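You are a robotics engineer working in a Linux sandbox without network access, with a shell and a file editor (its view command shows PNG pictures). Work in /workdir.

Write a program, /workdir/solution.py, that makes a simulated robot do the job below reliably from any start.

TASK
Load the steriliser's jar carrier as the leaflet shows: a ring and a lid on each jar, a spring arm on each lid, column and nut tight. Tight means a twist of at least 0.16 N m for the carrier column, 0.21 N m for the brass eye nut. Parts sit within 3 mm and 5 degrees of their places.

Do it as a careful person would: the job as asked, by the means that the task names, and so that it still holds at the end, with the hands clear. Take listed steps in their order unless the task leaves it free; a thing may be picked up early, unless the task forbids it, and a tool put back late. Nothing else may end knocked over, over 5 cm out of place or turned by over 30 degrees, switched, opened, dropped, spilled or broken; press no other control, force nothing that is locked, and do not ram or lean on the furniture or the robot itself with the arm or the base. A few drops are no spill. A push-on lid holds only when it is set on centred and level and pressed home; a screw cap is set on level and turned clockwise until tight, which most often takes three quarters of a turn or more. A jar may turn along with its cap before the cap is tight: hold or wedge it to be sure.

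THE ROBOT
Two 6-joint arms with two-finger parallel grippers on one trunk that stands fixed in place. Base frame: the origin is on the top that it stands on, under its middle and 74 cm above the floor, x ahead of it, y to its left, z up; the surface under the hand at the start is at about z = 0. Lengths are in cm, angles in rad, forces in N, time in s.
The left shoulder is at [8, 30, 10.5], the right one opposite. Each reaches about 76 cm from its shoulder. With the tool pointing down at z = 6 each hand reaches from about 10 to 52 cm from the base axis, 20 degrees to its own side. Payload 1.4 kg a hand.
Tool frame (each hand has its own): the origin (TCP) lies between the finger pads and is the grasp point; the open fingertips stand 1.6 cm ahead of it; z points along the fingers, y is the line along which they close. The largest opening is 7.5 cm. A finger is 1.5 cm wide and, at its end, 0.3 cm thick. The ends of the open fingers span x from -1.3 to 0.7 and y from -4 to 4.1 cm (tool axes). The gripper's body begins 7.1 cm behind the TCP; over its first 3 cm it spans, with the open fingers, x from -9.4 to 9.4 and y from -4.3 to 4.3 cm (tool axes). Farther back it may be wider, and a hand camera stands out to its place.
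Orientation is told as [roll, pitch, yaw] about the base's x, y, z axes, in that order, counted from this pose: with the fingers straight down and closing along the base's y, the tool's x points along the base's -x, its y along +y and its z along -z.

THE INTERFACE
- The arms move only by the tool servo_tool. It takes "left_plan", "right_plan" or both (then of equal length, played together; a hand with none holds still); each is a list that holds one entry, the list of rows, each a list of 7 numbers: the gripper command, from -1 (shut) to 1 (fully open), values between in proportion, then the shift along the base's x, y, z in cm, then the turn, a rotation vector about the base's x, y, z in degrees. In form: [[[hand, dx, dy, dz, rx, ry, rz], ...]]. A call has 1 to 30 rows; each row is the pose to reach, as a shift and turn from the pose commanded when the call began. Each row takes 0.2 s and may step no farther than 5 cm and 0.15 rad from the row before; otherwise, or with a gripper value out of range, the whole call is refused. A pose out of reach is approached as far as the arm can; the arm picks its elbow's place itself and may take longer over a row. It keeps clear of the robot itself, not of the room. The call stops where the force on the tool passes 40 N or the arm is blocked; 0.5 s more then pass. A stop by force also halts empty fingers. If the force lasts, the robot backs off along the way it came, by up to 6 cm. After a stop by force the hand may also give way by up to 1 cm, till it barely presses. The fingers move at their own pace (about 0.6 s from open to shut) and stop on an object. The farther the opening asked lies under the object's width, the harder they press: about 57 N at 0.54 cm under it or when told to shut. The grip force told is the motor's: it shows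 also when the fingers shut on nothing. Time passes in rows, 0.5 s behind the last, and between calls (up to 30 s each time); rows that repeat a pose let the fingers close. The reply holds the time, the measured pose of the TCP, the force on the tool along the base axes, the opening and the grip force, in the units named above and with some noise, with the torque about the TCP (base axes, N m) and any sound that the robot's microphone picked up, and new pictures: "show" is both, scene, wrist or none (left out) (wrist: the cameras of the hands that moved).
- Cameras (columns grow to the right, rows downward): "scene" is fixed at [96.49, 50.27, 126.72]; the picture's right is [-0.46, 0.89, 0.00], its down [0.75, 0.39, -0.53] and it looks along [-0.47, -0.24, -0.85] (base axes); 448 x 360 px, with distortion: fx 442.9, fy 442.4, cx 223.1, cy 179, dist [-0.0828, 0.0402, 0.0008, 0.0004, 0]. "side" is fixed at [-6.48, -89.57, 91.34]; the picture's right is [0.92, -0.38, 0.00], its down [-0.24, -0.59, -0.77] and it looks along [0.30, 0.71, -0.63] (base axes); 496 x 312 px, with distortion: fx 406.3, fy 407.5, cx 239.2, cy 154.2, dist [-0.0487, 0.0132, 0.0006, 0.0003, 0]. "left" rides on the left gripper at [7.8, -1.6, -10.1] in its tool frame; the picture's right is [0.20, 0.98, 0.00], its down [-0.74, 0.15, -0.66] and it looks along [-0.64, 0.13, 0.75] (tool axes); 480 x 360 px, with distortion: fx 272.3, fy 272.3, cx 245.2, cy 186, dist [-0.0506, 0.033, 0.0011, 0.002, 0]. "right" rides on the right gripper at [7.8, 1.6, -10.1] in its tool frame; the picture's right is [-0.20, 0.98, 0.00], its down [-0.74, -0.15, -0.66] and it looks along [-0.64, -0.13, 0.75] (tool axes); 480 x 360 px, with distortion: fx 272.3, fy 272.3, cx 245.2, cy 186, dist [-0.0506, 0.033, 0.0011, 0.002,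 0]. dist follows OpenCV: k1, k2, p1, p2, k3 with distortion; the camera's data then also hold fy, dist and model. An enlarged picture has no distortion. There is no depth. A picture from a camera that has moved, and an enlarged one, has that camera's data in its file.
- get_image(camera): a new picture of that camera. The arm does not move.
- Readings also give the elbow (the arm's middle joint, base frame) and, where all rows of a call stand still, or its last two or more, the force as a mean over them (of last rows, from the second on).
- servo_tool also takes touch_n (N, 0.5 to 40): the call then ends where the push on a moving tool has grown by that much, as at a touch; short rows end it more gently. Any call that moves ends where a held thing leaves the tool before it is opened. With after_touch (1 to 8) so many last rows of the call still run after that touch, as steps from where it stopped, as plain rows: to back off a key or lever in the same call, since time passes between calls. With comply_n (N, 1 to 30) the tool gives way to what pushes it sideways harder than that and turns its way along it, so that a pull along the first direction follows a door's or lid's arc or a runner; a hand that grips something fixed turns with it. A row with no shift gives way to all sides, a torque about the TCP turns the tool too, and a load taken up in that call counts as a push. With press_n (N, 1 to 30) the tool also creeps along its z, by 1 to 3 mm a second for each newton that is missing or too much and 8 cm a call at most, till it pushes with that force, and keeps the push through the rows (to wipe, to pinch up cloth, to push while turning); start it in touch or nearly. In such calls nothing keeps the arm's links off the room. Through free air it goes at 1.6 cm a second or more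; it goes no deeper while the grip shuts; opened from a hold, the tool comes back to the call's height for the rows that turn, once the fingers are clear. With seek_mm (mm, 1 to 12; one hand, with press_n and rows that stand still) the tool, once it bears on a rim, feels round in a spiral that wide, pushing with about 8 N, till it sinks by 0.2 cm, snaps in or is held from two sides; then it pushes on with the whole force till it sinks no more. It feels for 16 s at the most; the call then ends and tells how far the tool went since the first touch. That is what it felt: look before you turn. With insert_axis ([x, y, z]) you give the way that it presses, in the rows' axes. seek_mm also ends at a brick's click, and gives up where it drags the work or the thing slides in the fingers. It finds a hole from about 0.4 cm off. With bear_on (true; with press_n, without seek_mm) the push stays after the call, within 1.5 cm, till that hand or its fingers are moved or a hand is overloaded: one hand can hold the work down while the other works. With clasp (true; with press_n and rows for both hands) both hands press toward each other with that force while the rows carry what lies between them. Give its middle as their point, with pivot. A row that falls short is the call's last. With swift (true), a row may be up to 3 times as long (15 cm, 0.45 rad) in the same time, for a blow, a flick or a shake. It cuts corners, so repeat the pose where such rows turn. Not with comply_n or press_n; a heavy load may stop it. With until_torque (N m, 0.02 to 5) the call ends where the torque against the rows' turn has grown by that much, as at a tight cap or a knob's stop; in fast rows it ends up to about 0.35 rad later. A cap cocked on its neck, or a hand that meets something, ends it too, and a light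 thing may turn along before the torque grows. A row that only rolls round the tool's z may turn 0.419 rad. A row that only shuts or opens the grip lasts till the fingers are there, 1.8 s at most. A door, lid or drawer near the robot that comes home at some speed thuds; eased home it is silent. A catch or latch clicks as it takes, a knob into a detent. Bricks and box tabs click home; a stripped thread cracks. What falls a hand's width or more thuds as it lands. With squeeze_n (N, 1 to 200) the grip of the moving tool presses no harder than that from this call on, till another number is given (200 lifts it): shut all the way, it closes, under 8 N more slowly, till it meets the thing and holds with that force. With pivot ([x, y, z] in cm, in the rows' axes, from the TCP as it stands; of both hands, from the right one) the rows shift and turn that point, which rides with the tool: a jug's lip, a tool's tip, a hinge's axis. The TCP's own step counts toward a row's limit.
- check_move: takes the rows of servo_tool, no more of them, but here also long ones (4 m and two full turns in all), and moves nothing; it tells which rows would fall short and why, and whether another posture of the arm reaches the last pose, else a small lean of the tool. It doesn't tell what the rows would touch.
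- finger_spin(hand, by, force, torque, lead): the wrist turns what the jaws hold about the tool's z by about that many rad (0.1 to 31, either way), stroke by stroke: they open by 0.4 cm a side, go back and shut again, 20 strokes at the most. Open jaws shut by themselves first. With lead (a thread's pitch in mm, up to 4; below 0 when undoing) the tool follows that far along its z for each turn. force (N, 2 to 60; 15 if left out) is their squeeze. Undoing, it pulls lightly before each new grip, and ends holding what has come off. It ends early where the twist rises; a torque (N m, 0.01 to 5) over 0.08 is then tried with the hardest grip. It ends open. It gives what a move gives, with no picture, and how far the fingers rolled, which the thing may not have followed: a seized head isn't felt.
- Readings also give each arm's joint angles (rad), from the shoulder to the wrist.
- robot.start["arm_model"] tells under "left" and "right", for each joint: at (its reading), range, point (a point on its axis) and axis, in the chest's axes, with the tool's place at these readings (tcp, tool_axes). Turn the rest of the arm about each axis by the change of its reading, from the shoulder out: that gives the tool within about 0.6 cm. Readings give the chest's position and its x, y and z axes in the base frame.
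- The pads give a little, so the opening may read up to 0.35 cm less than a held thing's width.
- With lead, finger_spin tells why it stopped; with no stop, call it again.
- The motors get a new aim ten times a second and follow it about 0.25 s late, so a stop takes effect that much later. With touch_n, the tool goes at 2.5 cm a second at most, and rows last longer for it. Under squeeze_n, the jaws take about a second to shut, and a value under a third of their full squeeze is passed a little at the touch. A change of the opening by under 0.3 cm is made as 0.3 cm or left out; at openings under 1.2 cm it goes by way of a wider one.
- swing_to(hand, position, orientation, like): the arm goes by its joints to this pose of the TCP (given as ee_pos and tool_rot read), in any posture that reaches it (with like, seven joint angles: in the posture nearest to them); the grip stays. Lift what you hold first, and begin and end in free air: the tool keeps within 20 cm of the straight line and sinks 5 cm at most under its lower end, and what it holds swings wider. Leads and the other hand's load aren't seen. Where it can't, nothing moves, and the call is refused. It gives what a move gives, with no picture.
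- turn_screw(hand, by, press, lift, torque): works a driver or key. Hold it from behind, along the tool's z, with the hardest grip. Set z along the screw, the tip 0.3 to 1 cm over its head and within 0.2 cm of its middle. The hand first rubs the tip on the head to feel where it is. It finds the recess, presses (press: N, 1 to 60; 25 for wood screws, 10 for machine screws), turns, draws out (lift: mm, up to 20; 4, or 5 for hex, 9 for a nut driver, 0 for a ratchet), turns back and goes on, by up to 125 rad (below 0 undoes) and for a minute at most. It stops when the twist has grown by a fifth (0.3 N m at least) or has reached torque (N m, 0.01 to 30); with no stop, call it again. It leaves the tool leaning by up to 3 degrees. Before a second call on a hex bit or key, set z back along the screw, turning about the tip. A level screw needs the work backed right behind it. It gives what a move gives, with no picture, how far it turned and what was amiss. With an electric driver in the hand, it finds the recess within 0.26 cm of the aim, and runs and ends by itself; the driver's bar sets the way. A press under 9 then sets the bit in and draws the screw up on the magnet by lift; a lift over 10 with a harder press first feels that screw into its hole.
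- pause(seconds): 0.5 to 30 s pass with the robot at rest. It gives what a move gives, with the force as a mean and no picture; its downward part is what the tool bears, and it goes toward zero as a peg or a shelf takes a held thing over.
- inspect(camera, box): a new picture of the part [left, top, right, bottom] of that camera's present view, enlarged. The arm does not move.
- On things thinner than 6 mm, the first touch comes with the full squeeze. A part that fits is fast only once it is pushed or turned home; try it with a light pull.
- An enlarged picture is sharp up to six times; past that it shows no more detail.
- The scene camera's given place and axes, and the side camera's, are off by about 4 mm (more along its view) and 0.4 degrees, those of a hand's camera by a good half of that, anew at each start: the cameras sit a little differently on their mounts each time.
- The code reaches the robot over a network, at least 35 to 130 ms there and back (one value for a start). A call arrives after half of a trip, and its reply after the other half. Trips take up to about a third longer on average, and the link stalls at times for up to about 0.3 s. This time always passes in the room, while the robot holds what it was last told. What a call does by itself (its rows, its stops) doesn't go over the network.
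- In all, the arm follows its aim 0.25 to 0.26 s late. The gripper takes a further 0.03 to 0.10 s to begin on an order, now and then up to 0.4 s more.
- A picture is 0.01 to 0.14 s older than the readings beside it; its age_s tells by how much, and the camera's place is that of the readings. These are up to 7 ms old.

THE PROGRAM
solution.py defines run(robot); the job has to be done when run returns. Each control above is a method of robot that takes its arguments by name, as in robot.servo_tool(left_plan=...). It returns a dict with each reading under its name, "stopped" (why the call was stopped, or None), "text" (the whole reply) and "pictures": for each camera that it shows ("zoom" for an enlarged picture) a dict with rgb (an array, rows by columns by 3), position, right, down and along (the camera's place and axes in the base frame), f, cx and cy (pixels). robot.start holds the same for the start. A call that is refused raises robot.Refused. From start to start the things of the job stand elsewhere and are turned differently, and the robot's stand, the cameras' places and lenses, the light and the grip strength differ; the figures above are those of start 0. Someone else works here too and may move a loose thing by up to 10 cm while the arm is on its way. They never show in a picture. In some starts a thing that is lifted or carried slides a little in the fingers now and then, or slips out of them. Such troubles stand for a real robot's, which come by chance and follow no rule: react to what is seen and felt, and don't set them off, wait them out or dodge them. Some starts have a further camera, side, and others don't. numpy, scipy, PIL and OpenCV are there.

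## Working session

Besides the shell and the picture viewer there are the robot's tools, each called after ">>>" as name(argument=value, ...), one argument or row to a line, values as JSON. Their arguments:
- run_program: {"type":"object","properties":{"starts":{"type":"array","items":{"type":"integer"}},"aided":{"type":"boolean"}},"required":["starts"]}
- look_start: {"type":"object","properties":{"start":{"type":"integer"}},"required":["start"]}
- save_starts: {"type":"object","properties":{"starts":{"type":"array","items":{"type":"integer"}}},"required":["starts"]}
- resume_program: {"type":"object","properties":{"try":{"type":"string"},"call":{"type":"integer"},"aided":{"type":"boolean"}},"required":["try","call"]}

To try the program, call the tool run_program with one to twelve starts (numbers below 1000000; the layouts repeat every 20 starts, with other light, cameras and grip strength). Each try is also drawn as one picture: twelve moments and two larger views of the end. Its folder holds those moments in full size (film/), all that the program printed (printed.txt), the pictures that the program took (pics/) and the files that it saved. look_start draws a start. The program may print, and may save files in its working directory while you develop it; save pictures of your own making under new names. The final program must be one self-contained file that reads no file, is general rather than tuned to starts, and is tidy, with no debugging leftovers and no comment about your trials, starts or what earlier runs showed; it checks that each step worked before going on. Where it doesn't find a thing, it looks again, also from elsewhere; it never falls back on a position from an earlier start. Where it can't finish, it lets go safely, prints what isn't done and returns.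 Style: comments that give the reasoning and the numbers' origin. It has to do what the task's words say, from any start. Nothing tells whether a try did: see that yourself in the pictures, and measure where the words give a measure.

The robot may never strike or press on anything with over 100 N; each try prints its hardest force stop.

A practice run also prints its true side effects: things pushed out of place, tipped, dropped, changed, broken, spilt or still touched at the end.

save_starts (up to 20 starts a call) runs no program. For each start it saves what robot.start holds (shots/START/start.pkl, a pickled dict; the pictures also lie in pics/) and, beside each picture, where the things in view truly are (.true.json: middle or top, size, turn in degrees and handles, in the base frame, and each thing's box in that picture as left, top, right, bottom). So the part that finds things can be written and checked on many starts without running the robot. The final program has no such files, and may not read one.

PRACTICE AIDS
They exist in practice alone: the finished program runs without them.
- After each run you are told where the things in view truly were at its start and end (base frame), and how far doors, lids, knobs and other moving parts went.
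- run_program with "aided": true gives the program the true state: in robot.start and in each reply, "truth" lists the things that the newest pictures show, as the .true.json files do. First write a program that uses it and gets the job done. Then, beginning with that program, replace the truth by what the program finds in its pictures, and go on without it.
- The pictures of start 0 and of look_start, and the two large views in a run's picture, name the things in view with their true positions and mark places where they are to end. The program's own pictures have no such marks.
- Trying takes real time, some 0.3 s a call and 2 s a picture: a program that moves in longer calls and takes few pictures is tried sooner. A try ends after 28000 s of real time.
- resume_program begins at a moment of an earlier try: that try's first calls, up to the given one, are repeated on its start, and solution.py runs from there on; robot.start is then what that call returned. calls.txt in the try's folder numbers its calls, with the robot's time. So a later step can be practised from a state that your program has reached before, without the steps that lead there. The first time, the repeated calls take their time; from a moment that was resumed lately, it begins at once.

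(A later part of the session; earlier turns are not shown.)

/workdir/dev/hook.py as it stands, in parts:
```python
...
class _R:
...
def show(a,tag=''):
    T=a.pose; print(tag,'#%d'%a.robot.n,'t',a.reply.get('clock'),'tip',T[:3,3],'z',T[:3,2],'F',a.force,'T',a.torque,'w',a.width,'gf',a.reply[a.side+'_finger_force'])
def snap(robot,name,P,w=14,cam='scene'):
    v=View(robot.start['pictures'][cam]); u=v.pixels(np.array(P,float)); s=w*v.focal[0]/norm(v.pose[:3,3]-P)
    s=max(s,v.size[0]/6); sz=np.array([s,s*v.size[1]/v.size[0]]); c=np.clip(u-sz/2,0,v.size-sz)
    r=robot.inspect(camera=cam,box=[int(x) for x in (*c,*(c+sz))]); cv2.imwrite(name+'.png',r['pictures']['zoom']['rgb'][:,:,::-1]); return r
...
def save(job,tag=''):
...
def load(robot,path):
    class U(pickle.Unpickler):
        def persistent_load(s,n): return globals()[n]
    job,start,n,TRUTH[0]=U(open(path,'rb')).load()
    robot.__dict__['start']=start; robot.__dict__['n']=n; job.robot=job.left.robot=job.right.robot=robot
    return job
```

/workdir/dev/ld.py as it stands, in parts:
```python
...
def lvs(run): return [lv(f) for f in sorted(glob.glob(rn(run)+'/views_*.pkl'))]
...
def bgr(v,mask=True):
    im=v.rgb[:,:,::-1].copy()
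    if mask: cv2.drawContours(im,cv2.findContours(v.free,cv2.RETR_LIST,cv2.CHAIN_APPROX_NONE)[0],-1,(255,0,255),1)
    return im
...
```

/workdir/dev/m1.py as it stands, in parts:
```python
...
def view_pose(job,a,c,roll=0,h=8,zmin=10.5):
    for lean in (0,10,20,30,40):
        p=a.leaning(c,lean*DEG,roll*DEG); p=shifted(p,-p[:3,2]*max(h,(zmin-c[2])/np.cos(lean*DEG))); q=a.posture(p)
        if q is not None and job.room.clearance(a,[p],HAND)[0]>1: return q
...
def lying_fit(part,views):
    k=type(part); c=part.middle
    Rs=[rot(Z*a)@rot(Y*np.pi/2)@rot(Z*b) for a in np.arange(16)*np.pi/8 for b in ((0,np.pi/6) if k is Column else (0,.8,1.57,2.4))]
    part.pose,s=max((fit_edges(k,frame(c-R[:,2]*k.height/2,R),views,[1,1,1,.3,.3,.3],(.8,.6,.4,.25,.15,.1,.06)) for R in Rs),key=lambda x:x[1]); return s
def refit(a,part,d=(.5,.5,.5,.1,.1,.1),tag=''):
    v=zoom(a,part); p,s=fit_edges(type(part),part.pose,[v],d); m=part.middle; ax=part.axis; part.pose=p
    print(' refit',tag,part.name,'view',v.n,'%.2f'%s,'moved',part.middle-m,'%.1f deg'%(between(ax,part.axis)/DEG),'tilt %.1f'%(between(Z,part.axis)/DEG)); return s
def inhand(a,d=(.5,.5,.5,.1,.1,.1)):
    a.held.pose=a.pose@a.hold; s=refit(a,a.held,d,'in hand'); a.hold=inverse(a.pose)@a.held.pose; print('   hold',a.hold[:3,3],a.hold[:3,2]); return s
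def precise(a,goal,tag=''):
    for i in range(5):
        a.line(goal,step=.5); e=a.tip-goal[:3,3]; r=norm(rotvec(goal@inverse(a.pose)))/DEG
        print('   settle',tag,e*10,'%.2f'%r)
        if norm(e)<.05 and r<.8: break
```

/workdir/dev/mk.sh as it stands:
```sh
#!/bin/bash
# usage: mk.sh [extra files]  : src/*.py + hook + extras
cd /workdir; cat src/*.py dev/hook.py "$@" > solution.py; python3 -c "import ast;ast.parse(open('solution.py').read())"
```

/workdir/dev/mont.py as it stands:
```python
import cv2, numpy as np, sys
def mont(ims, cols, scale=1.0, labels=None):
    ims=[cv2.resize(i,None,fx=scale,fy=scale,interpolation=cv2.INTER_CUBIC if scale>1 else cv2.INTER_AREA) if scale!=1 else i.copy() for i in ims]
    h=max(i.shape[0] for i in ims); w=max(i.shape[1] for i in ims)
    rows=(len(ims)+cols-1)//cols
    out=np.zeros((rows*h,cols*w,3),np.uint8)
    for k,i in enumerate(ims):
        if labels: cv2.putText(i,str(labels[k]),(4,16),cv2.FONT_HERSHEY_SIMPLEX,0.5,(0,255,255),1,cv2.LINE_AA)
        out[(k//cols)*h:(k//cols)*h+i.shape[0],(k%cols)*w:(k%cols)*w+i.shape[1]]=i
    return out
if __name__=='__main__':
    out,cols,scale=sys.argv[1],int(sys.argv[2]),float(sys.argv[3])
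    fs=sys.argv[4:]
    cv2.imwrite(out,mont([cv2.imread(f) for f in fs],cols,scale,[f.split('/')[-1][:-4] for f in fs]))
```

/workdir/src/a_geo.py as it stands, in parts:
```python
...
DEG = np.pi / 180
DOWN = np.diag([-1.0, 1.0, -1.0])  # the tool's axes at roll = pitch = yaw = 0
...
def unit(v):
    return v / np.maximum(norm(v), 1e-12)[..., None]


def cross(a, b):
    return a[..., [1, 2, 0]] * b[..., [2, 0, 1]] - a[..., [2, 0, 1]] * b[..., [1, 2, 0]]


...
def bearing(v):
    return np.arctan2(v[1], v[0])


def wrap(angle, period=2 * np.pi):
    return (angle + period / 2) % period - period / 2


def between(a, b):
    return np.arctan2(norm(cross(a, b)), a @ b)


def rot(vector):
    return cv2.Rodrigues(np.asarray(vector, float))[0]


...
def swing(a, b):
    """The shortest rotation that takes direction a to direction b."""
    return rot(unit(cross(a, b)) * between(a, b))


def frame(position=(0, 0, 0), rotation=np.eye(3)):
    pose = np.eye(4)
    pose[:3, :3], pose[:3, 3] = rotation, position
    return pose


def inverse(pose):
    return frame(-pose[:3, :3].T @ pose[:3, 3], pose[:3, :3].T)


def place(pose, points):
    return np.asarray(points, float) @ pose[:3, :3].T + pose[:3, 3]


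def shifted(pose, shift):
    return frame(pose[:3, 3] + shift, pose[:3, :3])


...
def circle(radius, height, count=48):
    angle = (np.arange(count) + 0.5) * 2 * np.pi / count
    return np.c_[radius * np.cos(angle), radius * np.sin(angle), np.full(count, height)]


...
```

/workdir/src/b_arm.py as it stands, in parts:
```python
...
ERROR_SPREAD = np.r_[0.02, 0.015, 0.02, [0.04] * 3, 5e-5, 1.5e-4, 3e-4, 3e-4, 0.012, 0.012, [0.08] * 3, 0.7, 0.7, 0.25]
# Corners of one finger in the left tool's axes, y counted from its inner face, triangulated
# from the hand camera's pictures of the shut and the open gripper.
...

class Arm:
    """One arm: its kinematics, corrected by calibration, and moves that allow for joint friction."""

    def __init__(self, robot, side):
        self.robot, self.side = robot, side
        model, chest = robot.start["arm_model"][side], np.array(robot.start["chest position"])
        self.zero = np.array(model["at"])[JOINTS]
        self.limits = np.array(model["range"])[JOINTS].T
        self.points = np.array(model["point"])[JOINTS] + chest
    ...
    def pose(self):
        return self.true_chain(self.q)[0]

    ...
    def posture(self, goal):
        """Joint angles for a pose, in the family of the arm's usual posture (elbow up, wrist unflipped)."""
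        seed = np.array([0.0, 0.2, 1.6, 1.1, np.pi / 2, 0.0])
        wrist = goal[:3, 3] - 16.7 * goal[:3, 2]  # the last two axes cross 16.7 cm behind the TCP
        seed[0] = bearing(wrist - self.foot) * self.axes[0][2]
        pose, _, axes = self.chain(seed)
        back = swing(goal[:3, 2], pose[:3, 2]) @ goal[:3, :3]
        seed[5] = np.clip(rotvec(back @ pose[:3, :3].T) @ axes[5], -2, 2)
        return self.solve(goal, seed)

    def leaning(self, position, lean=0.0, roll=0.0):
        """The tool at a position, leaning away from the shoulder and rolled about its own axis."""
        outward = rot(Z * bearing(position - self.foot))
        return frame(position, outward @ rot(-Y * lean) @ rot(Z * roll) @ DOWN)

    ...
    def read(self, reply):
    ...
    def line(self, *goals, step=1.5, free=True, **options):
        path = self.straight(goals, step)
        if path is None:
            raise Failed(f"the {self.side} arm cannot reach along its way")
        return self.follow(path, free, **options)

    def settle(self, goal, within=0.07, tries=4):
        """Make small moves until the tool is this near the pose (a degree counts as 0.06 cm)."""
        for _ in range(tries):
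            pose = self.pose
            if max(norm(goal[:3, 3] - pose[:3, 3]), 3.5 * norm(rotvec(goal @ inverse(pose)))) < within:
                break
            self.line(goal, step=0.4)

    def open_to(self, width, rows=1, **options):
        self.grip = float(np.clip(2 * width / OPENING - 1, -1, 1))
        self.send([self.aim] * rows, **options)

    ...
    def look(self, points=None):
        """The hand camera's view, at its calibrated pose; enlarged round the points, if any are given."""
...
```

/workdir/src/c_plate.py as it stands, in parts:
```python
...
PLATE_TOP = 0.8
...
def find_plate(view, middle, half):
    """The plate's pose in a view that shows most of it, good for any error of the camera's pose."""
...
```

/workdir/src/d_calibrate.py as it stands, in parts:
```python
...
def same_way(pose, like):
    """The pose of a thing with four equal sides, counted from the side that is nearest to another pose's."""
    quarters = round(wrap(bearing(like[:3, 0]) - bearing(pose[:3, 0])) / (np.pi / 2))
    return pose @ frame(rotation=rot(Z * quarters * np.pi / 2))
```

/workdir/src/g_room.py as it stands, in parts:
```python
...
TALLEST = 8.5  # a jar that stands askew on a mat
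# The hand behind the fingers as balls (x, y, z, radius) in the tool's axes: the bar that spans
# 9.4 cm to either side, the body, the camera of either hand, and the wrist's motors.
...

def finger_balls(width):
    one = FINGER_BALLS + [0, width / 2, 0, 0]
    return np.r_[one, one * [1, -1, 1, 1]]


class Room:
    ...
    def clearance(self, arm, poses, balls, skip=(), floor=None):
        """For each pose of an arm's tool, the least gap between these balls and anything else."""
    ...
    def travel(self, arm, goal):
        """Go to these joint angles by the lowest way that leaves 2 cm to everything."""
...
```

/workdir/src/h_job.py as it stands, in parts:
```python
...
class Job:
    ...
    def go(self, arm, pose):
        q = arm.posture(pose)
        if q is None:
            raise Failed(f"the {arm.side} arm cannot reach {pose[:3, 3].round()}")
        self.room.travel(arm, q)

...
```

View /workdir/v/t.png

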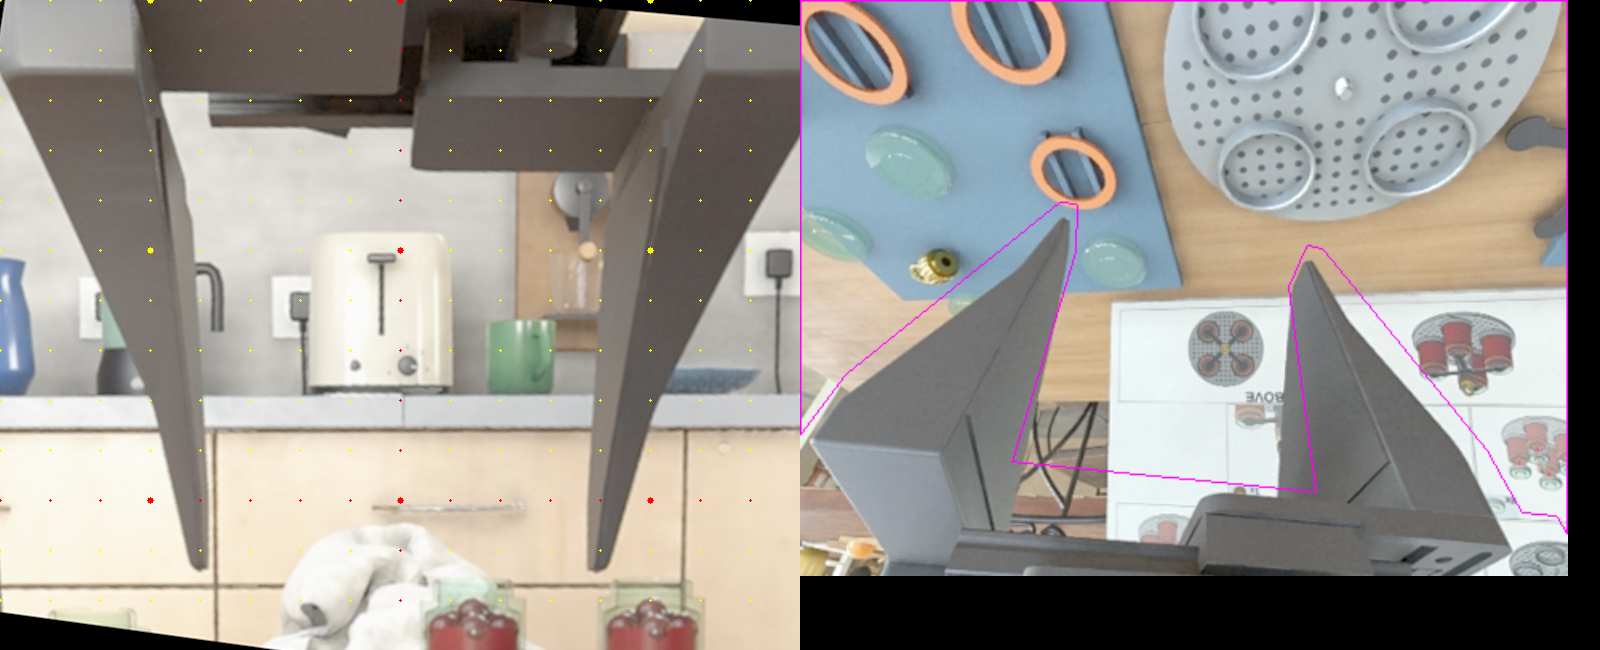

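```bash
cd /workdir
python3 - <<'E'
import re
s=open('src/b_arm.py').read()
a=s.index('# Corners of one finger'); b=s.index('class Arm')
s=s[:a]+'''# Corners of one finger in the tool's axes, y counted from its inner face, measured in pictures
# that one hand took of the other: a straight edge on the camera's side, a wide fin on the other.
FINGER = np.array([[0.7, -0.05, 1.6], [0.7, 0.4, 1.6], [-0.8, -0.05, 1.6], [-0.8, 0.4, 1.6], [0.7, 2.5, -5.2],
                   [0.7, 2.5, -7.5], [0.7, 0.0, -7.5], [-9.5, -0.05, -5.7], [-9.5, 2.5, -7.5]])


'''+s[b:]
s=s.replace("wrist = goal[:3, 3] - 16.7 * goal[:3, 2]  # the last two axes cross 16.7 cm behind the TCP","wrist = place(goal, [-4.4, 0, -16.7])  # where the last two axes cross, by the arm's model")
open('src/b_arm.py','w').write(s)
s=open('src/g_room.py').read()
a=s.index('# The hand behind'); b=s.index('def finger_balls')
s=s[:a]+'''# The hand behind the fingers as balls (x, y, z, radius) in the tool's axes: its body, the camera
# of either hand with its bracket, and the wrist's motors.
HAND = np.array([[x, y, -8.2, 1.6] for x in (-7.8, -4.4, -0.9) for y in (-2.8, 0, 2.8)]
                + [[7.8, -1.6, -10.3, 1.9], [7.8, 1.6, -10.3, 1.9], [3.5, 0, -11, 1.8]]
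                + [[-4.4, 0, -12, 3.3], [-4.4, 0, -16.7, 3.8], [-8.4, 0, -16.7, 3.8]])
# One finger likewise, y counted from its inner face, in rows from the tip to the root of the fin.
FINGER_BALLS = np.array([[x, radius, z, radius] for z, fin, radius, count in
                         ((1.4, -0.5, 0.2, 2), (0.5, -1.2, 0.3, 3), (-0.6, -2.0, 0.4, 3), (-2.0, -3.0, 0.55, 4),
                          (-3.6, -4.3, 0.8, 4), (-5.2, -6.4, 1.05, 4), (-6.8, -8.4, 1.25, 4))
                         for x in np.linspace(fin, 0.7 - radius, count)])


'''+s[b:]
open('src/g_room.py','w').write(s)
E
cat > dev/m2.py <<'E'
def grasp(pose,height,azimuth,lean,deeper=0.0):
    return pose@frame(Z*height,rot(Z*azimuth)@rot(-Y*lean)@DOWN)@frame(Z*deeper)
def upright_frame(part):
    """part's frame with x pointing down (lying) """
    u=part.axis; y=unit(cross(u,-Z)); return frame(part.pose[:3,3],np.c_[cross(y,u),y,u])
def room_for(job,a,p,w,skip):
    fb=finger_balls(w); hi=fb[:,2]<-1
    return min(job.room.clearance(a,[p],np.r_[HAND,fb[hi]],skip)[0], 1+job.room.clearance(a,[p],fb[~hi],skip,floor=-5)[0])
def margin(a,q): return np.min(np.r_[q-a.limits[0],a.limits[1]-q])
def plan_stand(job,a,part,height,leans,spots,w):
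    F=upright_frame(part); out=[]
    for lean in leans:
        az=0 if lean>0 else np.pi
        p=grasp(F,height,az,lean*DEG,-.5); g=room_for(job,a,p,w,[part]); q=a.posture(p); q2=a.posture(shifted(p,-6*p[:3,2])); q3=a.posture(shifted(p,5*Z))
        ok=all(x is not None for x in (q,q2,q3))
        print('lean',lean,'gap %.1f'%g,ok and q)
        if not ok or g<.5: continue
        for s in spots:
            for b in np.arange(24)*15*DEG:
                t=grasp(frame(s),height,b,lean*DEG,-.5); h=room_for(job,a,t,w,[part])
                if h<.5: continue
                qs=[a.posture(x) for x in (t,shifted(t,3*Z),shifted(t,-4*t[:3,2]+2*Z))]
                if any(x is None for x in qs): continue
                out.append((min(g,h,2)+3*min(.4,*(margin(a,x) for x in qs+[q,q2,q3])),lean,az,s,b,p,t,qs[0]))
    out.sort(key=lambda x:-x[0]); return out
def fit_plate(job,a):
    c=job.plate.pose[:3,3]; v=a.look(c+circle(11,PLATE_TOP)); p=find_plate(v,c,15)
    if p is None: print('  plate not found'); return
    p=same_way(p,job.plate.pose); print('  plate moved',p[:3,3]-c,'%.1f deg'%(wrap(bearing(p[:3,0])-bearing(job.plate.pose[:3,0]))/DEG),'tilt %.1f'%(between(p[:3,2],Z)/DEG),'view',v.n); job.plate.pose=p
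E
cat > dev/e8.py <<'E'
def run(robot):
    robot=_R(robot); job=load(robot,'/workdir/runs/012_start5/state_0047.pkl'); L=job.left; room=job.room
    col=[p for p in room.parts if isinstance(p,Column)][0]
    room.travel(L,view_pose(job,L,col.middle)); v=L.look(col.middle+circle(7,0)); print('col',lying_fit(col,[v]),col.pose[:3,3],col.axis)
    P=job.plate.pose; spots=place(P,[[x,y,PLATE_TOP] for x,y in [(4.55,4.55),(-4.55,4.55),(4.55,-4.55),(-4.55,-4.55),(7,0),(-7,0),(0,7),(0,-7)]])
    o=plan_stand(job,L,col,5.2,(-65,-55,-50,-45,50,55,60,65,70),spots,5.5)
    for x in o[:5]: print('%.2f'%x[0],x[1],x[3],x[4]/DEG,x[7])
    _,lean,az,spot,b,p,t,q=o[0]
    L.open_to(5.5); job.go(L,shifted(p,-6*p[:3,2])); refit(L,col,tag='pre')
    p=grasp(upright_frame(col),5.2,az,lean*DEG,-.5); L.line(shifted(p,-2*p[:3,2])); L.line(p,step=.7); L.settle(p); show(L,'at')
    refit(L,col,tag='at'); L.open_to(0,2,squeeze_n=30); show(L,'closed')
    L.held=col; L.hold=inverse(L.pose)@col.pose; print('hold',L.hold[:3,3],L.hold[:3,2])
    L.line(shifted(L.pose,5*Z)); show(L,'lifted'); inhand(L); save(job)
    def target():
        T=L.pose@L.hold
        g=t@L.hold; R=swing(g[:3,2],Z)@g[:3,:3]; return frame(spot,R)@inverse(L.hold)
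    job.go(L,shifted(target(),3*Z)); show(L,'hover'); inhand(L); snap(robot,'hover',spot+4*Z)
    g=target(); precise(L,shifted(g,.6*Z)); show(L,'near')
    L.line(shifted(g,-.15*Z),step=.3,free=False); show(L,'down'); inhand(L)
    col.pose=L.pose@L.hold; print('col foot',col.pose[:3,3],col.axis); L.held=None
    L.open_to(5.5,2); show(L,'open'); L.line(shifted(L.pose,-4*L.pose[:3,2]+2*Z)); refit(L,col,tag='stood'); snap(robot,'stood',spot+4*Z); save(job)
E
dev/mk.sh dev/m1.py dev/m2.py dev/e8.py; sed -n 45,49p runs/012_start5/calls.txt | cut -c1-150
```

```text
45 92.6 s inspect
46 99.5 s servo_tool
47 105.7 s servo_tool
48 109.7 s servo_tool
49 113.5 s servo_tool
```

>>> resume_program(
  try="012_start5",
  call=47,
  aided=true,
)

```text
start 5: the program ran to its end; ended at 156 s after 31 calls; force stops 0; side effects: none; picture: runs/013_start5/film.png
truly, at the start (base frame, cm): round carrier base middle [27.5, 29.6, 1.0], turned -89.0 degrees; small cherry jar middle [1.1, 64.2, 3.5], turned -106.0 degrees; rubber jar ring middle [21.7, 12.7, 1.8], turned -91.0 degrees; glass jar lid middle [28.7, 1.3, 1.5], turned -180.0 degrees; small cherry jar middle [12.6, 62.6, 3.5], turned 12.0 degrees; rubber jar ring middle [21.5, 3.2, 1.8], turned -91.0 degrees; glass jar lid middle [34.2, -10.4, 1.5], turned 144.0 degrees; small cherry jar middle [30.8, 70.5, 4.3], turned -90.0 degrees; rubber jar ring middle [21.4, -6.3, 1.8], turned -91.0 degrees; glass jar lid middle [39.7, 12.4, 1.5], turned -91.0 degrees; small cherry jar middle [39.8, 70.5, 4.3], turned -90.0 degrees; rubber jar ring middle [30.7, 12.5, 1.8], turned -91.0 degrees; glass jar lid middle [45.3, -3.9, 1.2], turned 73.0 degrees; four-armed lid spring middle [33.6, 46.5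, 1.5], turned 75.0 degrees; carrier column middle [12.8, 49.5, 1.4], turned 91.0 degrees; brass eye nut middle [38.2, -3.6, 2.2], turned 24.0 degrees
truly, at the end (base frame, cm): round carrier base middle [27.5, 29.6, 1.0], turned -89.0 degrees; small cherry jar middle [1.1, 64.2, 3.5], turned -106.0 degrees; rubber jar ring middle [21.7, 12.7, 1.8], turned -91.0 degrees; glass jar lid middle [28.7, 1.3, 1.5], turned -180.0 degrees; small cherry jar middle [12.6, 62.6, 3.5], turned 12.0 degrees; rubber jar ring middle [21.5, 3.2, 1.8], turned -91.0 degrees; glass jar lid middle [34.2, -10.4, 1.5], turned 144.0 degrees; small cherry jar middle [30.8, 70.5, 4.3], turned -90.0 degrees; rubber jar ring middle [21.4, -6.3, 1.8], turned -91.0 degrees; glass jar lid middle [39.7, 12.4, 1.5], turned -91.0 degrees; small cherry jar middle [39.8, 70.5, 4.3], turned -90.0 degrees; rubber jar ring middle [30.7, 12.5, 1.8], turned -91.0 degrees; glass jar lid middle [45.3, -3.9, 1.2], turned 73.0 degrees; four-armed lid spring middle [33.6, 46.5, 1.5], turned 75.0 degrees; carrier column middle [27.4, 36.4, 6.1], turned 123.0 degrees; brass eye nut middle [38.2, -3.6, 2.2], turned 24.0 degrees
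col 0.6711655095849485 [14.33 54.78  1.47] [ 0.01 -1.   -0.03]
lean -65 gap 2.1 [-1.08 -0.41  2.61  0.58  1.83  0.48]
lean -55 gap 1.9 [-0.99 -0.56  2.74  0.47  1.95  0.52]
lean -50 gap 1.5 [-0.93 -0.64  2.81  0.41  2.02  0.54]
lean -45 gap 0.3 [-0.87 -0.71  2.87  0.35  2.11  0.55]
lean 50 gap -0.9 False
lean 55 gap -0.5 False
lean 60 gap -0.2 False
lean 65 gap 0.4 False
lean 70 gap 1.2 False
2.22 -50 [28.82 36.09  0.8 ] 135.0 [-0.98  0.04  2.46  0.93  0.76  1.3 ]
2.22 -50 [28.82 36.09  0.8 ] 150.0 [-1.   -0.22  2.69  0.68  0.74  1.67]
2.20 -55 [28.82 36.09  0.8 ] 150.0 [-1.03 -0.16  2.71  0.63  0.65  1.62]
2.06 -50 [33.42 24.56  0.8 ] 225.0 [ 0.8   0.06  2.43  0.73  2.49 -1.52]
1.99 -50 [24.32 24.52  0.8 ] 210.0 [ 1.25 -0.24  2.71  0.96  2.47 -1.24]
 refit pre column view 2 0.66 moved [-0.14 -0.24 -0.14] 2.1 deg tilt 89.6
at #59 t 129.7 tip [14.73 49.55  1.72] z [ 0.01  0.66 -0.75] F [0.6 0.5 1.3] T [-0.04  0.03 -0.06] w 5.51 gf 0.0
 refit at column view 3 0.66 moved [0.09 0.14 0.18] 0.8 deg tilt 90.4
closed #61 t 132.1 tip [14.72 49.56  1.72] z [ 0.01  0.66 -0.75] F [-0.8 -0.6  3.2] T [-0.12  0.02 -0.03] w 2.68 gf 25.6
hold [-3.64  0.4   3.62] [ 0.76  0.   -0.65]
lifted #62 t 134.4 tip [14.36 48.96  5.67] z [-0.    0.64 -0.77] F [-1.1  1.4 -1.8] T [-0.06  0.11 -0.07] w 2.68 gf 25.6
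 refit in hand column view 4 0.37 moved [ 0.21  0.08 -0.05] 1.8 deg tilt 88.9
   hold [-3.68  0.36  3.69] [ 0.76 -0.03 -0.65]
saved 63 
hover #65 t 142.2 tip [28.42 35.92  8.92] z [ 0.53 -0.55 -0.65] F [-0.3 -1.9 -2.6] T [-0.03  0.05  0.02] w 2.68 gf 25.4
 refit in hand column view 5 0.47 moved [ 0.22  0.09 -0.05] 2.4 deg tilt 1.1
   hold [-3.66 -0.09  3.79] [ 0.76  0.01 -0.65]
   settle  [ 3.12  5.26 -0.6 ] 1.66
   settle  [-0.37 -3.08  0.46] 0.58
   settle  [3.99 5.85 2.67] 1.38
   settle  [-0.48 -1.24 -0.08] 0.15
   settle  [1.47 2.85 0.9 ] 0.61
near #72 t 150.8 tip [28.61 36.71  6.74] z [ 0.53 -0.54 -0.65] F [ 0.1  0.3 -2.1] T [ 0.04 -0.01  0.02] w 2.68 gf 26.0
down #73 t 152.6 tip [28.45 36.43  6.04] z [ 0.53 -0.54 -0.65] F [-0.2 -1.1 -2.1] T [ 0.02  0.04 -0.02] w 2.68 gf 25.9
 refit in hand column view 6 0.58 moved [-0.04  0.03  0.12] 1.2 deg tilt 0.9
   hold [-3.6   0.04  3.67] [ 0.76 -0.01 -0.65]
col foot [28.7  36.07  0.92] [0.01 0.01 1.  ]
open #75 t 153.9 tip [28.53 36.44  6.14] z [ 0.54 -0.54 -0.65] F [-0.2 -1.3 -0.6] T [ 0.07  0.01 -0.02] w 5.49 gf 0.0
 refit stood column view 7 0.48 moved [ 0.02 -0.12 -0.23] 1.1 deg tilt 0.4
saved 78
```

```bash
cd /workdir; python3 - <<'E'
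exec(open('dev/ld.py').read())
ims=[bgr(v) for v in lvs('013')]+[cv2.imread('runs/013_start5/%s.png'%n) for n in ('hover','stood')]
cv2.imwrite('v/t.png',mont(ims,3))
E
cat runs/013_start5/calls.txt | sed -n 58,80p | cut -c1-200
```

```text
58 128.1 s servo_tool
59 129.7 s servo_tool
60 129.8 s inspect
61 132.1 s servo_tool
62 134.4 s servo_tool
63 134.5 s inspect
64 140.8 s servo_tool
65 142.2 s servo_tool
66 142.3 s inspect
67 142.4 s inspect
68 144.7 s servo_tool
69 146.3 s servo_tool
70 147.7 s servo_tool
71 149.3 s servo_tool
72 150.8 s servo_tool
73 152.6 s servo_tool
74 152.7 s inspect
75 153.9 s servo_tool
76 156.0 s servo_tool
77 156.1 s inspect
78 156.2 s inspect
```

View /workdir/v/t.png

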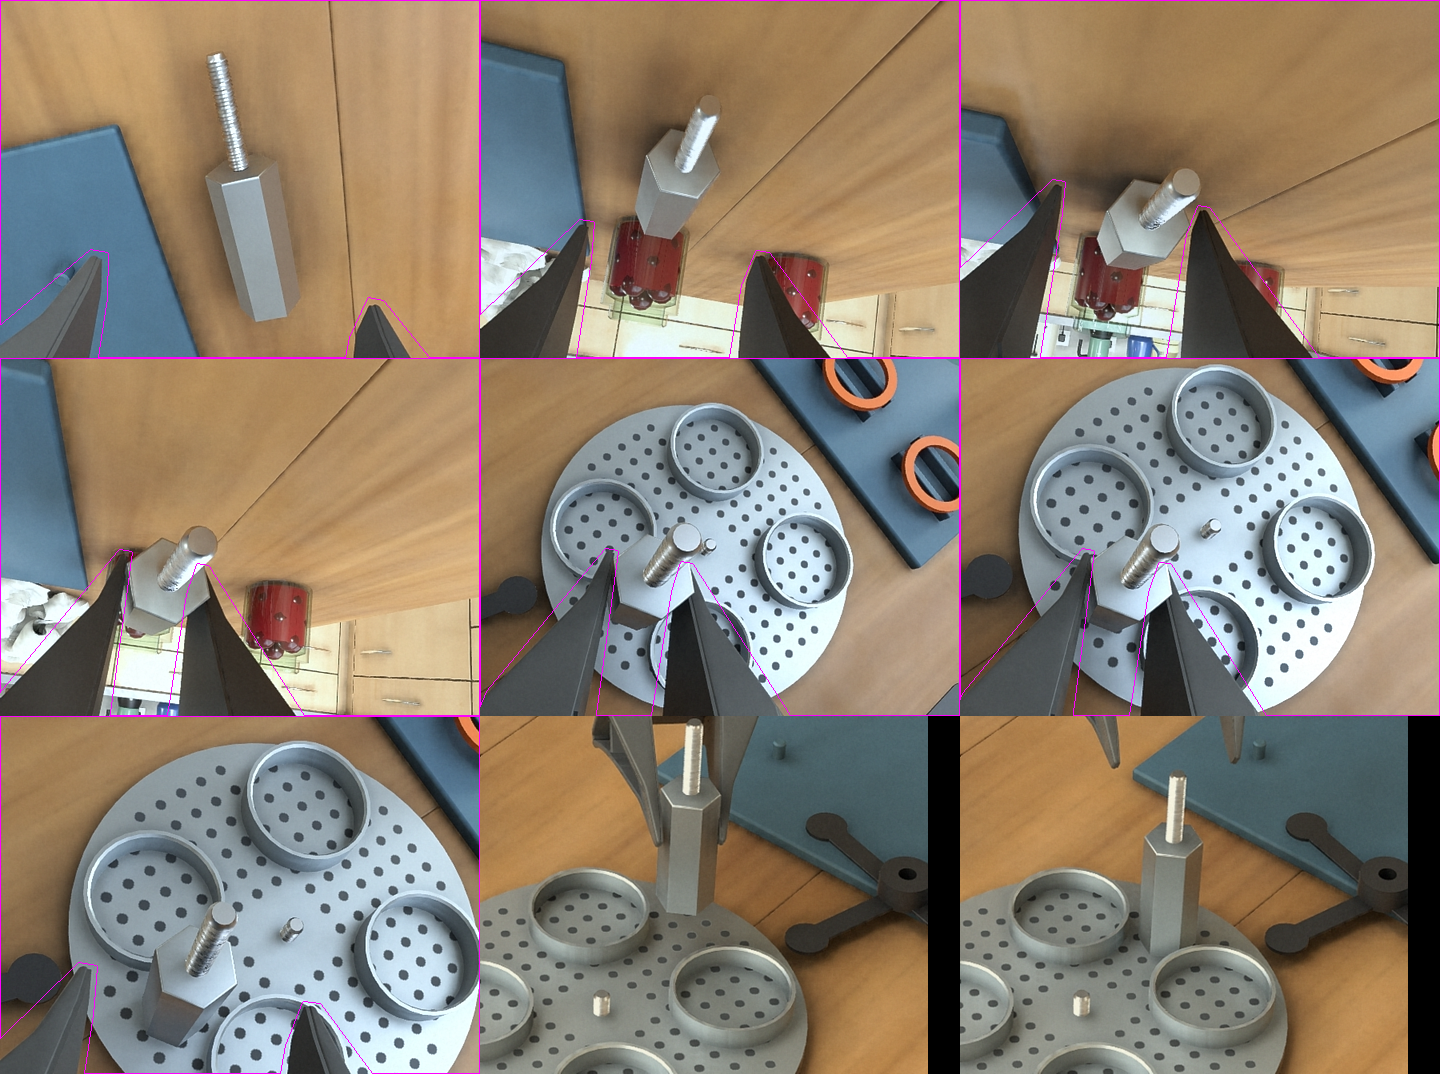

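```bash
cd /workdir; cat > dev/jlog.py <<'E'
JL=[]
_follow=Arm.follow
def _follow2(s,path,free=True,**o):
    b,sl,a0=s.q.copy(),s.slack.copy(),s.aim.copy(); r=_follow(s,path,free,**o)
    JL.append(dict(before=b,path=np.array(path),after=s.q.copy(),slack=sl,aim0=a0,aim1=s.aim.copy(),F=s.force,n=s.robot.n,free=free)); pickle.dump(JL,open('jl.pkl','wb')); return r
Arm.follow=_follow2
E
cat > dev/e9.py <<'E'
def run(robot):
    robot=_R(robot); job=load(robot,'/workdir/runs/013_start5/state_0078.pkl'); L=job.left
    rg=np.random.default_rng(1)
    g0=shifted(L.pose,3*Z)
    for g in (g0,L.leaning(np.array([20,26,13.]),0,0),L.leaning(np.array([33,22,10.]),0,60*DEG)):
        job.go(L,g)
        for k in range(3):
            h=shifted(g,rg.normal(size=3)*.4*(k>0))
            for i in range(4): L.line(h,step=.4)
E
dev/mk.sh dev/m1.py dev/m2.py dev/jlog.py dev/e9.py
```

```text
(no output)
```

>>> resume_program(
  try="013_start5",
  call=78,
)

```text
start 5: the program ran to its end; ended at 223 s after 40 calls; force stops 0; side effects: none; picture: runs/014_start5/film.png
truly, at the start (base frame, cm): round carrier base middle [27.5, 29.6, 1.0], turned -89.0 degrees; small cherry jar middle [1.1, 64.2, 3.5], turned -106.0 degrees; rubber jar ring middle [21.7, 12.7, 1.8], turned -91.0 degrees; glass jar lid middle [28.7, 1.3, 1.5], turned -180.0 degrees; small cherry jar middle [12.6, 62.6, 3.5], turned 12.0 degrees; rubber jar ring middle [21.5, 3.2, 1.8], turned -91.0 degrees; glass jar lid middle [34.2, -10.4, 1.5], turned 144.0 degrees; small cherry jar middle [30.8, 70.5, 4.3], turned -90.0 degrees; rubber jar ring middle [21.4, -6.3, 1.8], turned -91.0 degrees; glass jar lid middle [39.7, 12.4, 1.5], turned -91.0 degrees; small cherry jar middle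 [39.8, 70.5, 4.3], turned -90.0 degrees; rubber jar ring middle [30.7, 12.5, 1.8], turned -91.0 degrees; glass jar lid middle [45.3, -3.9, 1.2], turned 73.0 degrees; four-armed lid spring middle [33.6, 46.5, 1.5], turned 75.0 degrees; carrier column middle [12.8, 49.5, 1.4], turned 91.0 degrees; brass eye nut middle [38.2, -3.6, 2.2], turned 24.0 degrees
truly, at the end (base frame, cm): round carrier base middle [27.5, 29.6, 1.0], turned -89.0 degrees; small cherry jar middle [1.1, 64.2, 3.5], turned -106.0 degrees; rubber jar ring middle [21.7, 12.7, 1.8], turned -91.0 degrees; glass jar lid middle [28.7, 1.3, 1.5], turned -180.0 degrees; small cherry jar middle [12.6, 62.6, 3.5], turned 12.0 degrees; rubber jar ring middle [21.5, 3.2, 1.8], turned -91.0 degrees; glass jar lid middle [34.2, -10.4, 1.5], turned 144.0 degrees; small cherry jar middle [30.8, 70.5, 4.3], turned -90.0 degrees; rubber jar ring middle [21.4, -6.3, 1.8], turned -91.0 degrees; glass jar lid middle [39.7, 12.4, 1.5], turned -91.0 degrees; small cherry jar middle [39.8, 70.5, 4.3], turned -90.0 degrees; rubber jar ring middle [30.7, 12.5, 1.8], turned -91.0 degrees; glass jar lid middle [45.3, -3.9, 1.2], turned 73.0 degrees; four-armed lid spring middle [33.6, 46.5, 1.5], turned 75.0 degrees; carrier column middle [27.4, 36.4, 6.1], turned 123.0 degrees; brass eye nut middle [38.2, -3.6, 2.2], turned 24.0 degrees
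```

```bash
cd /workdir; cat > dev/jl.py <<'E'
import pickle,sys,glob,numpy as np
np.set_printoptions(precision=0, suppress=True, linewidth=220,formatter={'float':lambda x:'%4.0f'%x})
J=pickle.load(open(sorted(glob.glob('/workdir/runs/%s*'%sys.argv[1]))[-1]+'/jl.pkl','rb'))
for d in J:
    t=d['path'][-1]
    print('%3d %2d'%(d['n'],len(d['path'])),'want',(t-d['before'])*1e3,'err',(d['after']-t)*1e3,'slack',d['slack']*1e3,'daim',(d['aim1']-t)*1e3)
E
python3 dev/jl.py 014
```

```text
 79  2 want [  -0  -51  -80  131    0   -0] err [   3    4   -2   -2   -0    1] slack [  10   14   14   20   23   15] daim [   0    2   -1   -1    0    0]
 80  1 want [  -3   -4    2    2    0   -1] err [  -0    1   -0    4   -0   -4] slack [  10   14   14   20   23   15] daim [  -0    1   -0    2    0   -3]
 81  1 want [   0   -1    0   -4    0    4] err [   0    1   -1    1   -0    2] slack [  10   14   14   20   23   15] daim [   0    1    0    0    0    1]
 82  1 want [  -0   -1    1   -1    0   -2] err [  -3    0    1   -1   -2    1] slack [  10   15   14   20   23   14] daim [   0    0    0    0    0    0]
 83  1 want [   3   -0   -1    1    2   -1] err [   0    2   -2    2    1   -1] slack [  10   15   14   20   23   14] daim [   0    0   -1    1    0    0]
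 84  2 want [ -29    9  -12   30   11  -37] err [  -1   -5    3    2   -6    2] slack [  10   15   14   20   23   14] daim [  -1   -2    1    1   -3    1]
 85  1 want [   1    5   -3   -2    6   -2] err [   5    1    1   -5   -4    1] slack [  10   16   14   20   24   14] daim [   2    0    0   -2   -2    1]
 86  1 want [  -5   -1   -1    5    4   -2] err [   2    1    0   -3   -3   -0] slack [   9   16   14   18   24   15] daim [   1    0    0   -1   -1    0]
 87  1 want [  -2   -1   -0    3    3    0] err [  -1   -1   -0    4    2    4] slack [   9   16   14   19   24   15] daim [  -0   -1    0    1    1    0]
 88  1 want [  16   -3    3  -18   -8   17] err [   1   -0   -3   10   -6   -8] slack [   9   16   14   18   24   15] daim [   1   -0   -2    4   -3   -4]
 89  1 want [  -1    0    3  -10    6    9] err [   1   -1   -3   -4    3   -1] slack [   9   16   15   20   22   17] daim [   0    0   -1   -1    1   -0]
 90  1 want [  -1    1    3    4   -3    0] err [   1   -3    0    3   -0    3] slack [   9   16   15   20   21   17] daim [   0    0    0    1   -0    0]
 91  1 want [  -1    3   -0   -3    0   -3] err [  -0    5   -1    0   -0   -3] slack [   9   16   15   19   21   17] daim [   0    2    0    0    0   -2]
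 93 37 want [1414 -285 -131    5  822 -1059] err [ -10    1   -0    4   -4   -3] slack [   9   15   15   19   21   16] daim [  -7    0   -0    3   -3    0]
 94  1 want [  10   -1   -0   -4    4    3] err [   1    1   -1   -2   -1   -2] slack [  10   15   15   20   22   16] daim [   1    0    0   -1   -0   -2]
 95  1 want [  -1   -1    1    2    1    2] err [  -0   -1   -1    1   -1   -4] slack [  10   15   15   20   22   16] daim [   0    0   -0    1   -0   -2]
 96  1 want [  -0    0    1   -1    1    4] err [   1   -0   -1   -1    2    4] slack [  10   15   16   19   22   17] daim [   0    0   -0   -0    1    1]
 97  1 want [  -1    0    1    1   -2   -4] err [  -0    1   -1    2   -4   -9] slack [  10   15   16   19   22   16] daim [   0    0    0    1   -2   -4]
 98  1 want [   8  -12   16   -6    4   17] err [   3   -6    1   -2    1   -1] slack [  10   15   16   19   20   13] daim [   2   -4    1   -1    0   -0]
 99  1 want [  -3    6   -1    2   -1    1] err [  -6    6   -1    1   -1   -4] slack [  10   15   15   18   20   13] daim [  -3    3    0    0   -1   -1]
100  1 want [   6   -6    1   -1    1    4] err [  -3    4    0   -1   -1   -5] slack [   8   12   15   18   20   14] daim [  -1    1    0    0   -0   -2]
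101  1 want [   3   -4   -0    1    1    5] err [   3    1    0    1    0    7] slack [   8   13   15   18   20   14] daim [   1    0    0    0    0    3]
102  2 want [ -15   18  -16   -4   -0  -19] err [   4    5    1    0    1    3] slack [   8   13   15   18   20   13] daim [   2    2    1    0    0    1]
103  1 want [  -4   -5   -1   -0   -1   -3] err [  -3    4   -1    1   -0   -7] slack [   9   12   16   18   20   14] daim [  -1    1   -0    0    0   -2]
104  1 want [   3   -4    1   -1    0    7] err [  -1   -5   -2    0   -1   -0] slack [   9   13   16   18   20   13] daim [  -0   -2   -1    0    0   -0]
105  1 want [   1    5    2   -1    1    0] err [   3   -5   -2    0   -1    0] slack [   9   12   16   18   20   13] daim [   1   -2   -1    0    0    0]
106 13 want [-112  447 -285 -155   -2  928] err [  -2    1   -4    2    0   -7] slack [   8   13   17   18   20   13] daim [  -1    1   -3    2    0   -5]
107  1 want [   2   -1    4   -2   -0    7] err [   1   -2   -0    0    1    7] slack [   8   13   16   18   20   14] daim [   1   -1   -0    0    0    3]
108  1 want [  -1    2    0   -0   -1   -7] err [   0    1   -1    3   -0    6] slack [   8   12   16   18   20   14] daim [   0    0    0    0    0    3]
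109  1 want [  -0   -1    1   -3    0   -6] err [  -0    0   -0    2   -1    2] slack [   8   12   16   18   20   16] daim [   0    0   -0    1    0    1]
110  1 want [   0   -0    0   -2    1   -2] err [  -0    1    1   -1   -0    0] slack [   8   12   16   19   20   16] daim [   0    0    0   -1    0    0]
111  2 want [ -16   -9   -7   16    0  -17] err [   1    8    5    2   -0    0] slack [   8   12   16   18   20   16] daim [   1    4    2    1    0    0]
112  1 want [  -2   -8   -5   -2    0   -0] err [   3    7   -1    0    0    2] slack [   8   14   18   18   20   16] daim [   1    3   -0    0    0    0]
113  1 want [  -3   -7    1   -0   -0   -2] err [   2    1   -1    0    0    2] slack [   8   15   17   18   20   16] daim [   1    1   -0    0    0    1]
114  1 want [  -2   -1    1   -0   -0   -2] err [   1    1    3   -0    0   -2] slack [   8   15   18   18   20   16] daim [   0    0    1    0    0   -1]
115  4 want [  46  -27   45  -22   -0   49] err [  -1    4    1   -1    0    3] slack [   8   15   17   18   20   16] daim [  -0    2    0   -1    0    1]
116  1 want [   1   -4   -1    1   -0   -3] err [  -1   -2   -1    0   -0    1] slack [   9   15   17   18   20   16] daim [  -0   -1    0    0    0    1]
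117  1 want [   1    2    0   -0    0   -1] err [   1   -2   -0    0    0   -0] slack [   9   15   17   18   20   16] daim [   0   -1    0    0    0    0]
118  1 want [  -1    2    0   -0   -0    0] err [   1   -3    0    0    0   -0] slack [   9   16   17   18   20   16] daim [   0   -1    0    0    0    0]
```

```bash
cd /workdir; dev/mk.sh dev/m1.py dev/m2.py dev/jlog.py dev/e8.py
```

```text
(no output)
```

>>> resume_program(
  try="012_start5",
  call=47,
)

```text
start 5: the program ran to its end; ended at 154 s after 29 calls; force stops 0; side effects: none; picture: runs/015_start5/film.png
truly, at the start (base frame, cm): round carrier base middle [27.5, 29.6, 1.0], turned -89.0 degrees; small cherry jar middle [1.1, 64.2, 3.5], turned -106.0 degrees; rubber jar ring middle [21.7, 12.7, 1.8], turned -91.0 degrees; glass jar lid middle [28.7, 1.3, 1.5], turned -180.0 degrees; small cherry jar middle [12.6, 62.6, 3.5], turned 12.0 degrees; rubber jar ring middle [21.5, 3.2, 1.8], turned -91.0 degrees; glass jar lid middle [34.2, -10.4, 1.5], turned 144.0 degrees; small cherry jar middle [30.8, 70.5, 4.3], turned -90.0 degrees; rubber jar ring middle [21.4, -6.3, 1.8], turned -91.0 degrees; glass jar lid middle [39.7, 12.4, 1.5], turned -91.0 degrees; small cherry jar middle [39.8, 70.5, 4.3], turned -90.0 degrees; rubber jar ring middle [30.7, 12.5, 1.8], turned -91.0 degrees; glass jar lid middle [45.3, -3.9, 1.2], turned 73.0 degrees; four-armed lid spring middle [33.6, 46.5, 1.5], turned 75.0 degrees; carrier column middle [12.8, 49.5, 1.4], turned 91.0 degrees; brass eye nut middle [38.2, -3.6, 2.2], turned 24.0 degrees
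truly, at the end (base frame, cm): round carrier base middle [27.5, 29.6, 1.0], turned -89.0 degrees; small cherry jar middle [1.1, 64.2, 3.5], turned -106.0 degrees; rubber jar ring middle [21.7, 12.7, 1.8], turned -91.0 degrees; glass jar lid middle [28.7, 1.3, 1.5], turned -180.0 degrees; small cherry jar middle [12.6, 62.6, 3.5], turned 12.0 degrees; rubber jar ring middle [21.5, 3.2, 1.8], turned -91.0 degrees; glass jar lid middle [34.2, -10.4, 1.5], turned 144.0 degrees; small cherry jar middle [30.8, 70.5, 4.3], turned -90.0 degrees; rubber jar ring middle [21.4, -6.3, 1.8], turned -91.0 degrees; glass jar lid middle [39.7, 12.4, 1.5], turned -91.0 degrees; small cherry jar middle [39.8, 70.5, 4.3], turned -90.0 degrees; rubber jar ring middle [30.7, 12.5, 1.8], turned -91.0 degrees; glass jar lid middle [45.3, -3.9, 1.2], turned 73.0 degrees; four-armed lid spring middle [33.6, 46.5, 1.5], turned 75.0 degrees; carrier column middle [27.5, 36.6, 6.1], turned 136.0 degrees; brass eye nut middle [38.2, -3.6, 2.2], turned 24.0 degrees
col 0.6719360262786739 [14.36 54.76  1.48] [ 0.   -1.   -0.03]
lean -65 gap 2.1 [-1.08 -0.41  2.61  0.59  1.83  0.48]
lean -55 gap 1.9 [-0.99 -0.56  2.74  0.47  1.95  0.52]
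lean -50 gap 1.5 [-0.93 -0.64  2.81  0.41  2.03  0.54]
lean -45 gap 0.3 [-0.87 -0.71  2.87  0.35  2.11  0.55]
lean 50 gap -0.9 False
lean 55 gap -0.5 False
lean 60 gap -0.2 False
lean 65 gap 0.4 False
lean 70 gap 1.2 False
2.22 -50 [28.82 36.09  0.8 ] 135.0 [-0.98  0.04  2.46  0.93  0.76  1.3 ]
2.22 -50 [28.82 36.09  0.8 ] 150.0 [-1.   -0.22  2.69  0.68  0.74  1.67]
2.20 -55 [28.82 36.09  0.8 ] 150.0 [-1.03 -0.16  2.71  0.63  0.65  1.62]
2.06 -50 [33.42 24.56  0.8 ] 225.0 [ 0.8   0.06  2.43  0.73  2.49 -1.52]
2.00 -50 [24.32 24.52  0.8 ] 210.0 [ 1.25 -0.24  2.71  0.96  2.47 -1.24]
 refit pre column view 2 0.66 moved [-0.16 -0.27 -0.15] 2.4 deg tilt 89.4
at #59 t 129.3 tip [14.3  49.11  1.64] z [-0.    0.64 -0.77] F [-0.1 -1.4  0.3] T [0.02 0.04 0.01] w 5.51 gf 0.2
 refit at column view 3 0.66 moved [0.07 0.22 0.2 ] 1.1 deg tilt 90.4
closed #61 t 131.6 tip [14.29 49.12  1.64] z [-0.    0.64 -0.77] F [1.2 0.2 1.9] T [-0.05  0.05  0.02] w 2.47 gf 25.3
hold [-4.15 -0.03  3.77] [ 0.77  0.   -0.63]
lifted #62 t 133.7 tip [14.   48.52  5.85] z [-0.01  0.62 -0.78] F [-0.8  1.1 -2. ] T [-0.04  0.04 -0.04] w 2.47 gf 26.0
 refit in hand column view 4 0.50 moved [-0.01  0.03  0.07] 0.2 deg tilt 88.7
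   hold [-4.19 -0.02  3.75] [ 0.77  0.   -0.64]
saved 63 
hover #65 t 143.0 tip [28.84 36.66  9.42] z [ 0.53 -0.52 -0.67] F [-1.  -1.6 -1.3] T [ 0.04 -0.03  0.01] w 2.47 gf 25.7
 refit in hand column view 5 0.52 moved [ 0.08 -0.03 -0.  ] 0.2 deg tilt 2.6
   hold [-4.14 -0.03  3.81] [ 0.77 -0.   -0.64]
   settle  [-1.5   1.24 -5.18] 2.28
   settle  [-1.65 -1.76 -2.46] 1.34
   settle  [ 0.07 -0.03 -0.07] 0.24
near #70 t 148.7 tip [28.6  36.27  7.01] z [ 0.54 -0.54 -0.64] F [-0.1 -1.4 -2.6] T [-0.03  0.04  0.01] w 2.47 gf 25.9
down #71 t 150.5 tip [28.63 36.42  6.33] z [ 0.55 -0.54 -0.64] F [-0.6 -1.  -1.5] T [0.02 0.03 0.02] w 2.47 gf 26.4
 refit in hand column view 6 0.51 moved [-0.02 -0.04  0.06] 0.4 deg tilt 0.5
   hold [-4.1   0.04  3.76] [ 0.77 -0.01 -0.63]
col foot [28.83 36.24  0.77] [ 0.   -0.01  1.  ]
open #73 t 151.8 tip [28.68 36.34  6.41] z [ 0.55 -0.54 -0.64] F [-1.6  0.1 -2. ] T [ 0.11  0.   -0.02] w 5.46 gf 0.1
 refit stood column view 7 0.52 moved [ 0.04 -0.03 -0.  ] 0.7 deg tilt 0.5
saved 76
```

```bash
cd /workdir; python3 dev/jl.py 015
```

```text
 48  5 want [ -26   82  324 -145    0   -3] err [   4   -3   -1    7   -7   -1] slack [   7   13   17   18   20   18] daim [   3   -2   -1    5    0   -1]
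 52 32 want [ 433 -772  693 -460  534  710] err [ -18   -0    1  -11   -2   -4] slack [   7   14   17   18   20   18] daim [ -11   -0    0   -8   -2   -2]
 54  3 want [-166  133   81 -245 -118 -154] err [   1   13    2    6   -1   -3] slack [  13   14   17   17   20   19] daim [   1    8    2    4   -1   -2]
 55  3 want [ -55   72   37 -149  -28  -46] err [  -0  -14   -8   39   -8  -12] slack [  14   10   17   18   20   18] daim [  -0   -7   -4   23   -4   -7]
 56  2 want [   0   14    8  -39    8   12] err [   2   -5    3   -9    1   -1] slack [  13   12   17   21   18   16] daim [   0   -2    1   -4    0   -1]
 57  1 want [  -2    5   -3    9   -1    1] err [  -1   -2    1   -8   -2   -1] slack [  13   12   17   21   18   17] daim [  -0   -1    0   -4   -1   -0]
 58  1 want [   1    2   -1    8    2    1] err [   0   -3    1   -8    2    1] slack [  13   12   18   24   17   17] daim [   0   -1    0   -3    1    0]
 59  1 want [  -0    3   -1    8   -2   -1] err [   0   -1    0   -7    1   -1] slack [  13   13   18   26   17   17] daim [   0   -0    0   -2    0   -1]
 62  4 want [  -0  -65 -181  246   -0   -0] err [   7    5   17   12    3    5] slack [  13   13   18   27   17   16] daim [   0    3   12    8    0    0]
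 65 36 want [ -25  642 -223  381 -1242  771] err [  10  -19  -16   -3   39   47] slack [  13   14   20   26   17   16] daim [   0  -13  -12    0    0   37]
 68  5 want [ -14   80   72 -111  -38  -53] err [   5   -5   -1   -8   38   18] slack [  13   18   23   26   17   10] daim [   4   -3   -0   -6   30   10]
 69  2 want [  -5    5    1    8  -38  -18] err [   5    3    0    8   17    6] slack [  14   19   24   24   22   16] daim [   2    1    0    4    8    2]
 70  1 want [  -5   -3   -0   -8  -17   -6] err [   2   -2   -1    0    4    2] slack [  14   19   24   21   24   17] daim [   1   -1    0    0    1    1]
 71  3 want [  -2   24   16  -37   -4   -2] err [  -2   -4   -2   -2    1   -1] slack [  15   18   24   21   24   17] daim [   0    0    0    0    0    0]
 74  4 want [-141  -35 -165  352   41 -201] err [   0   -1  -25   13  -20   -2] slack [  15   18   24   21   24   17] daim [   0   -1  -16   10  -12   -1]
```

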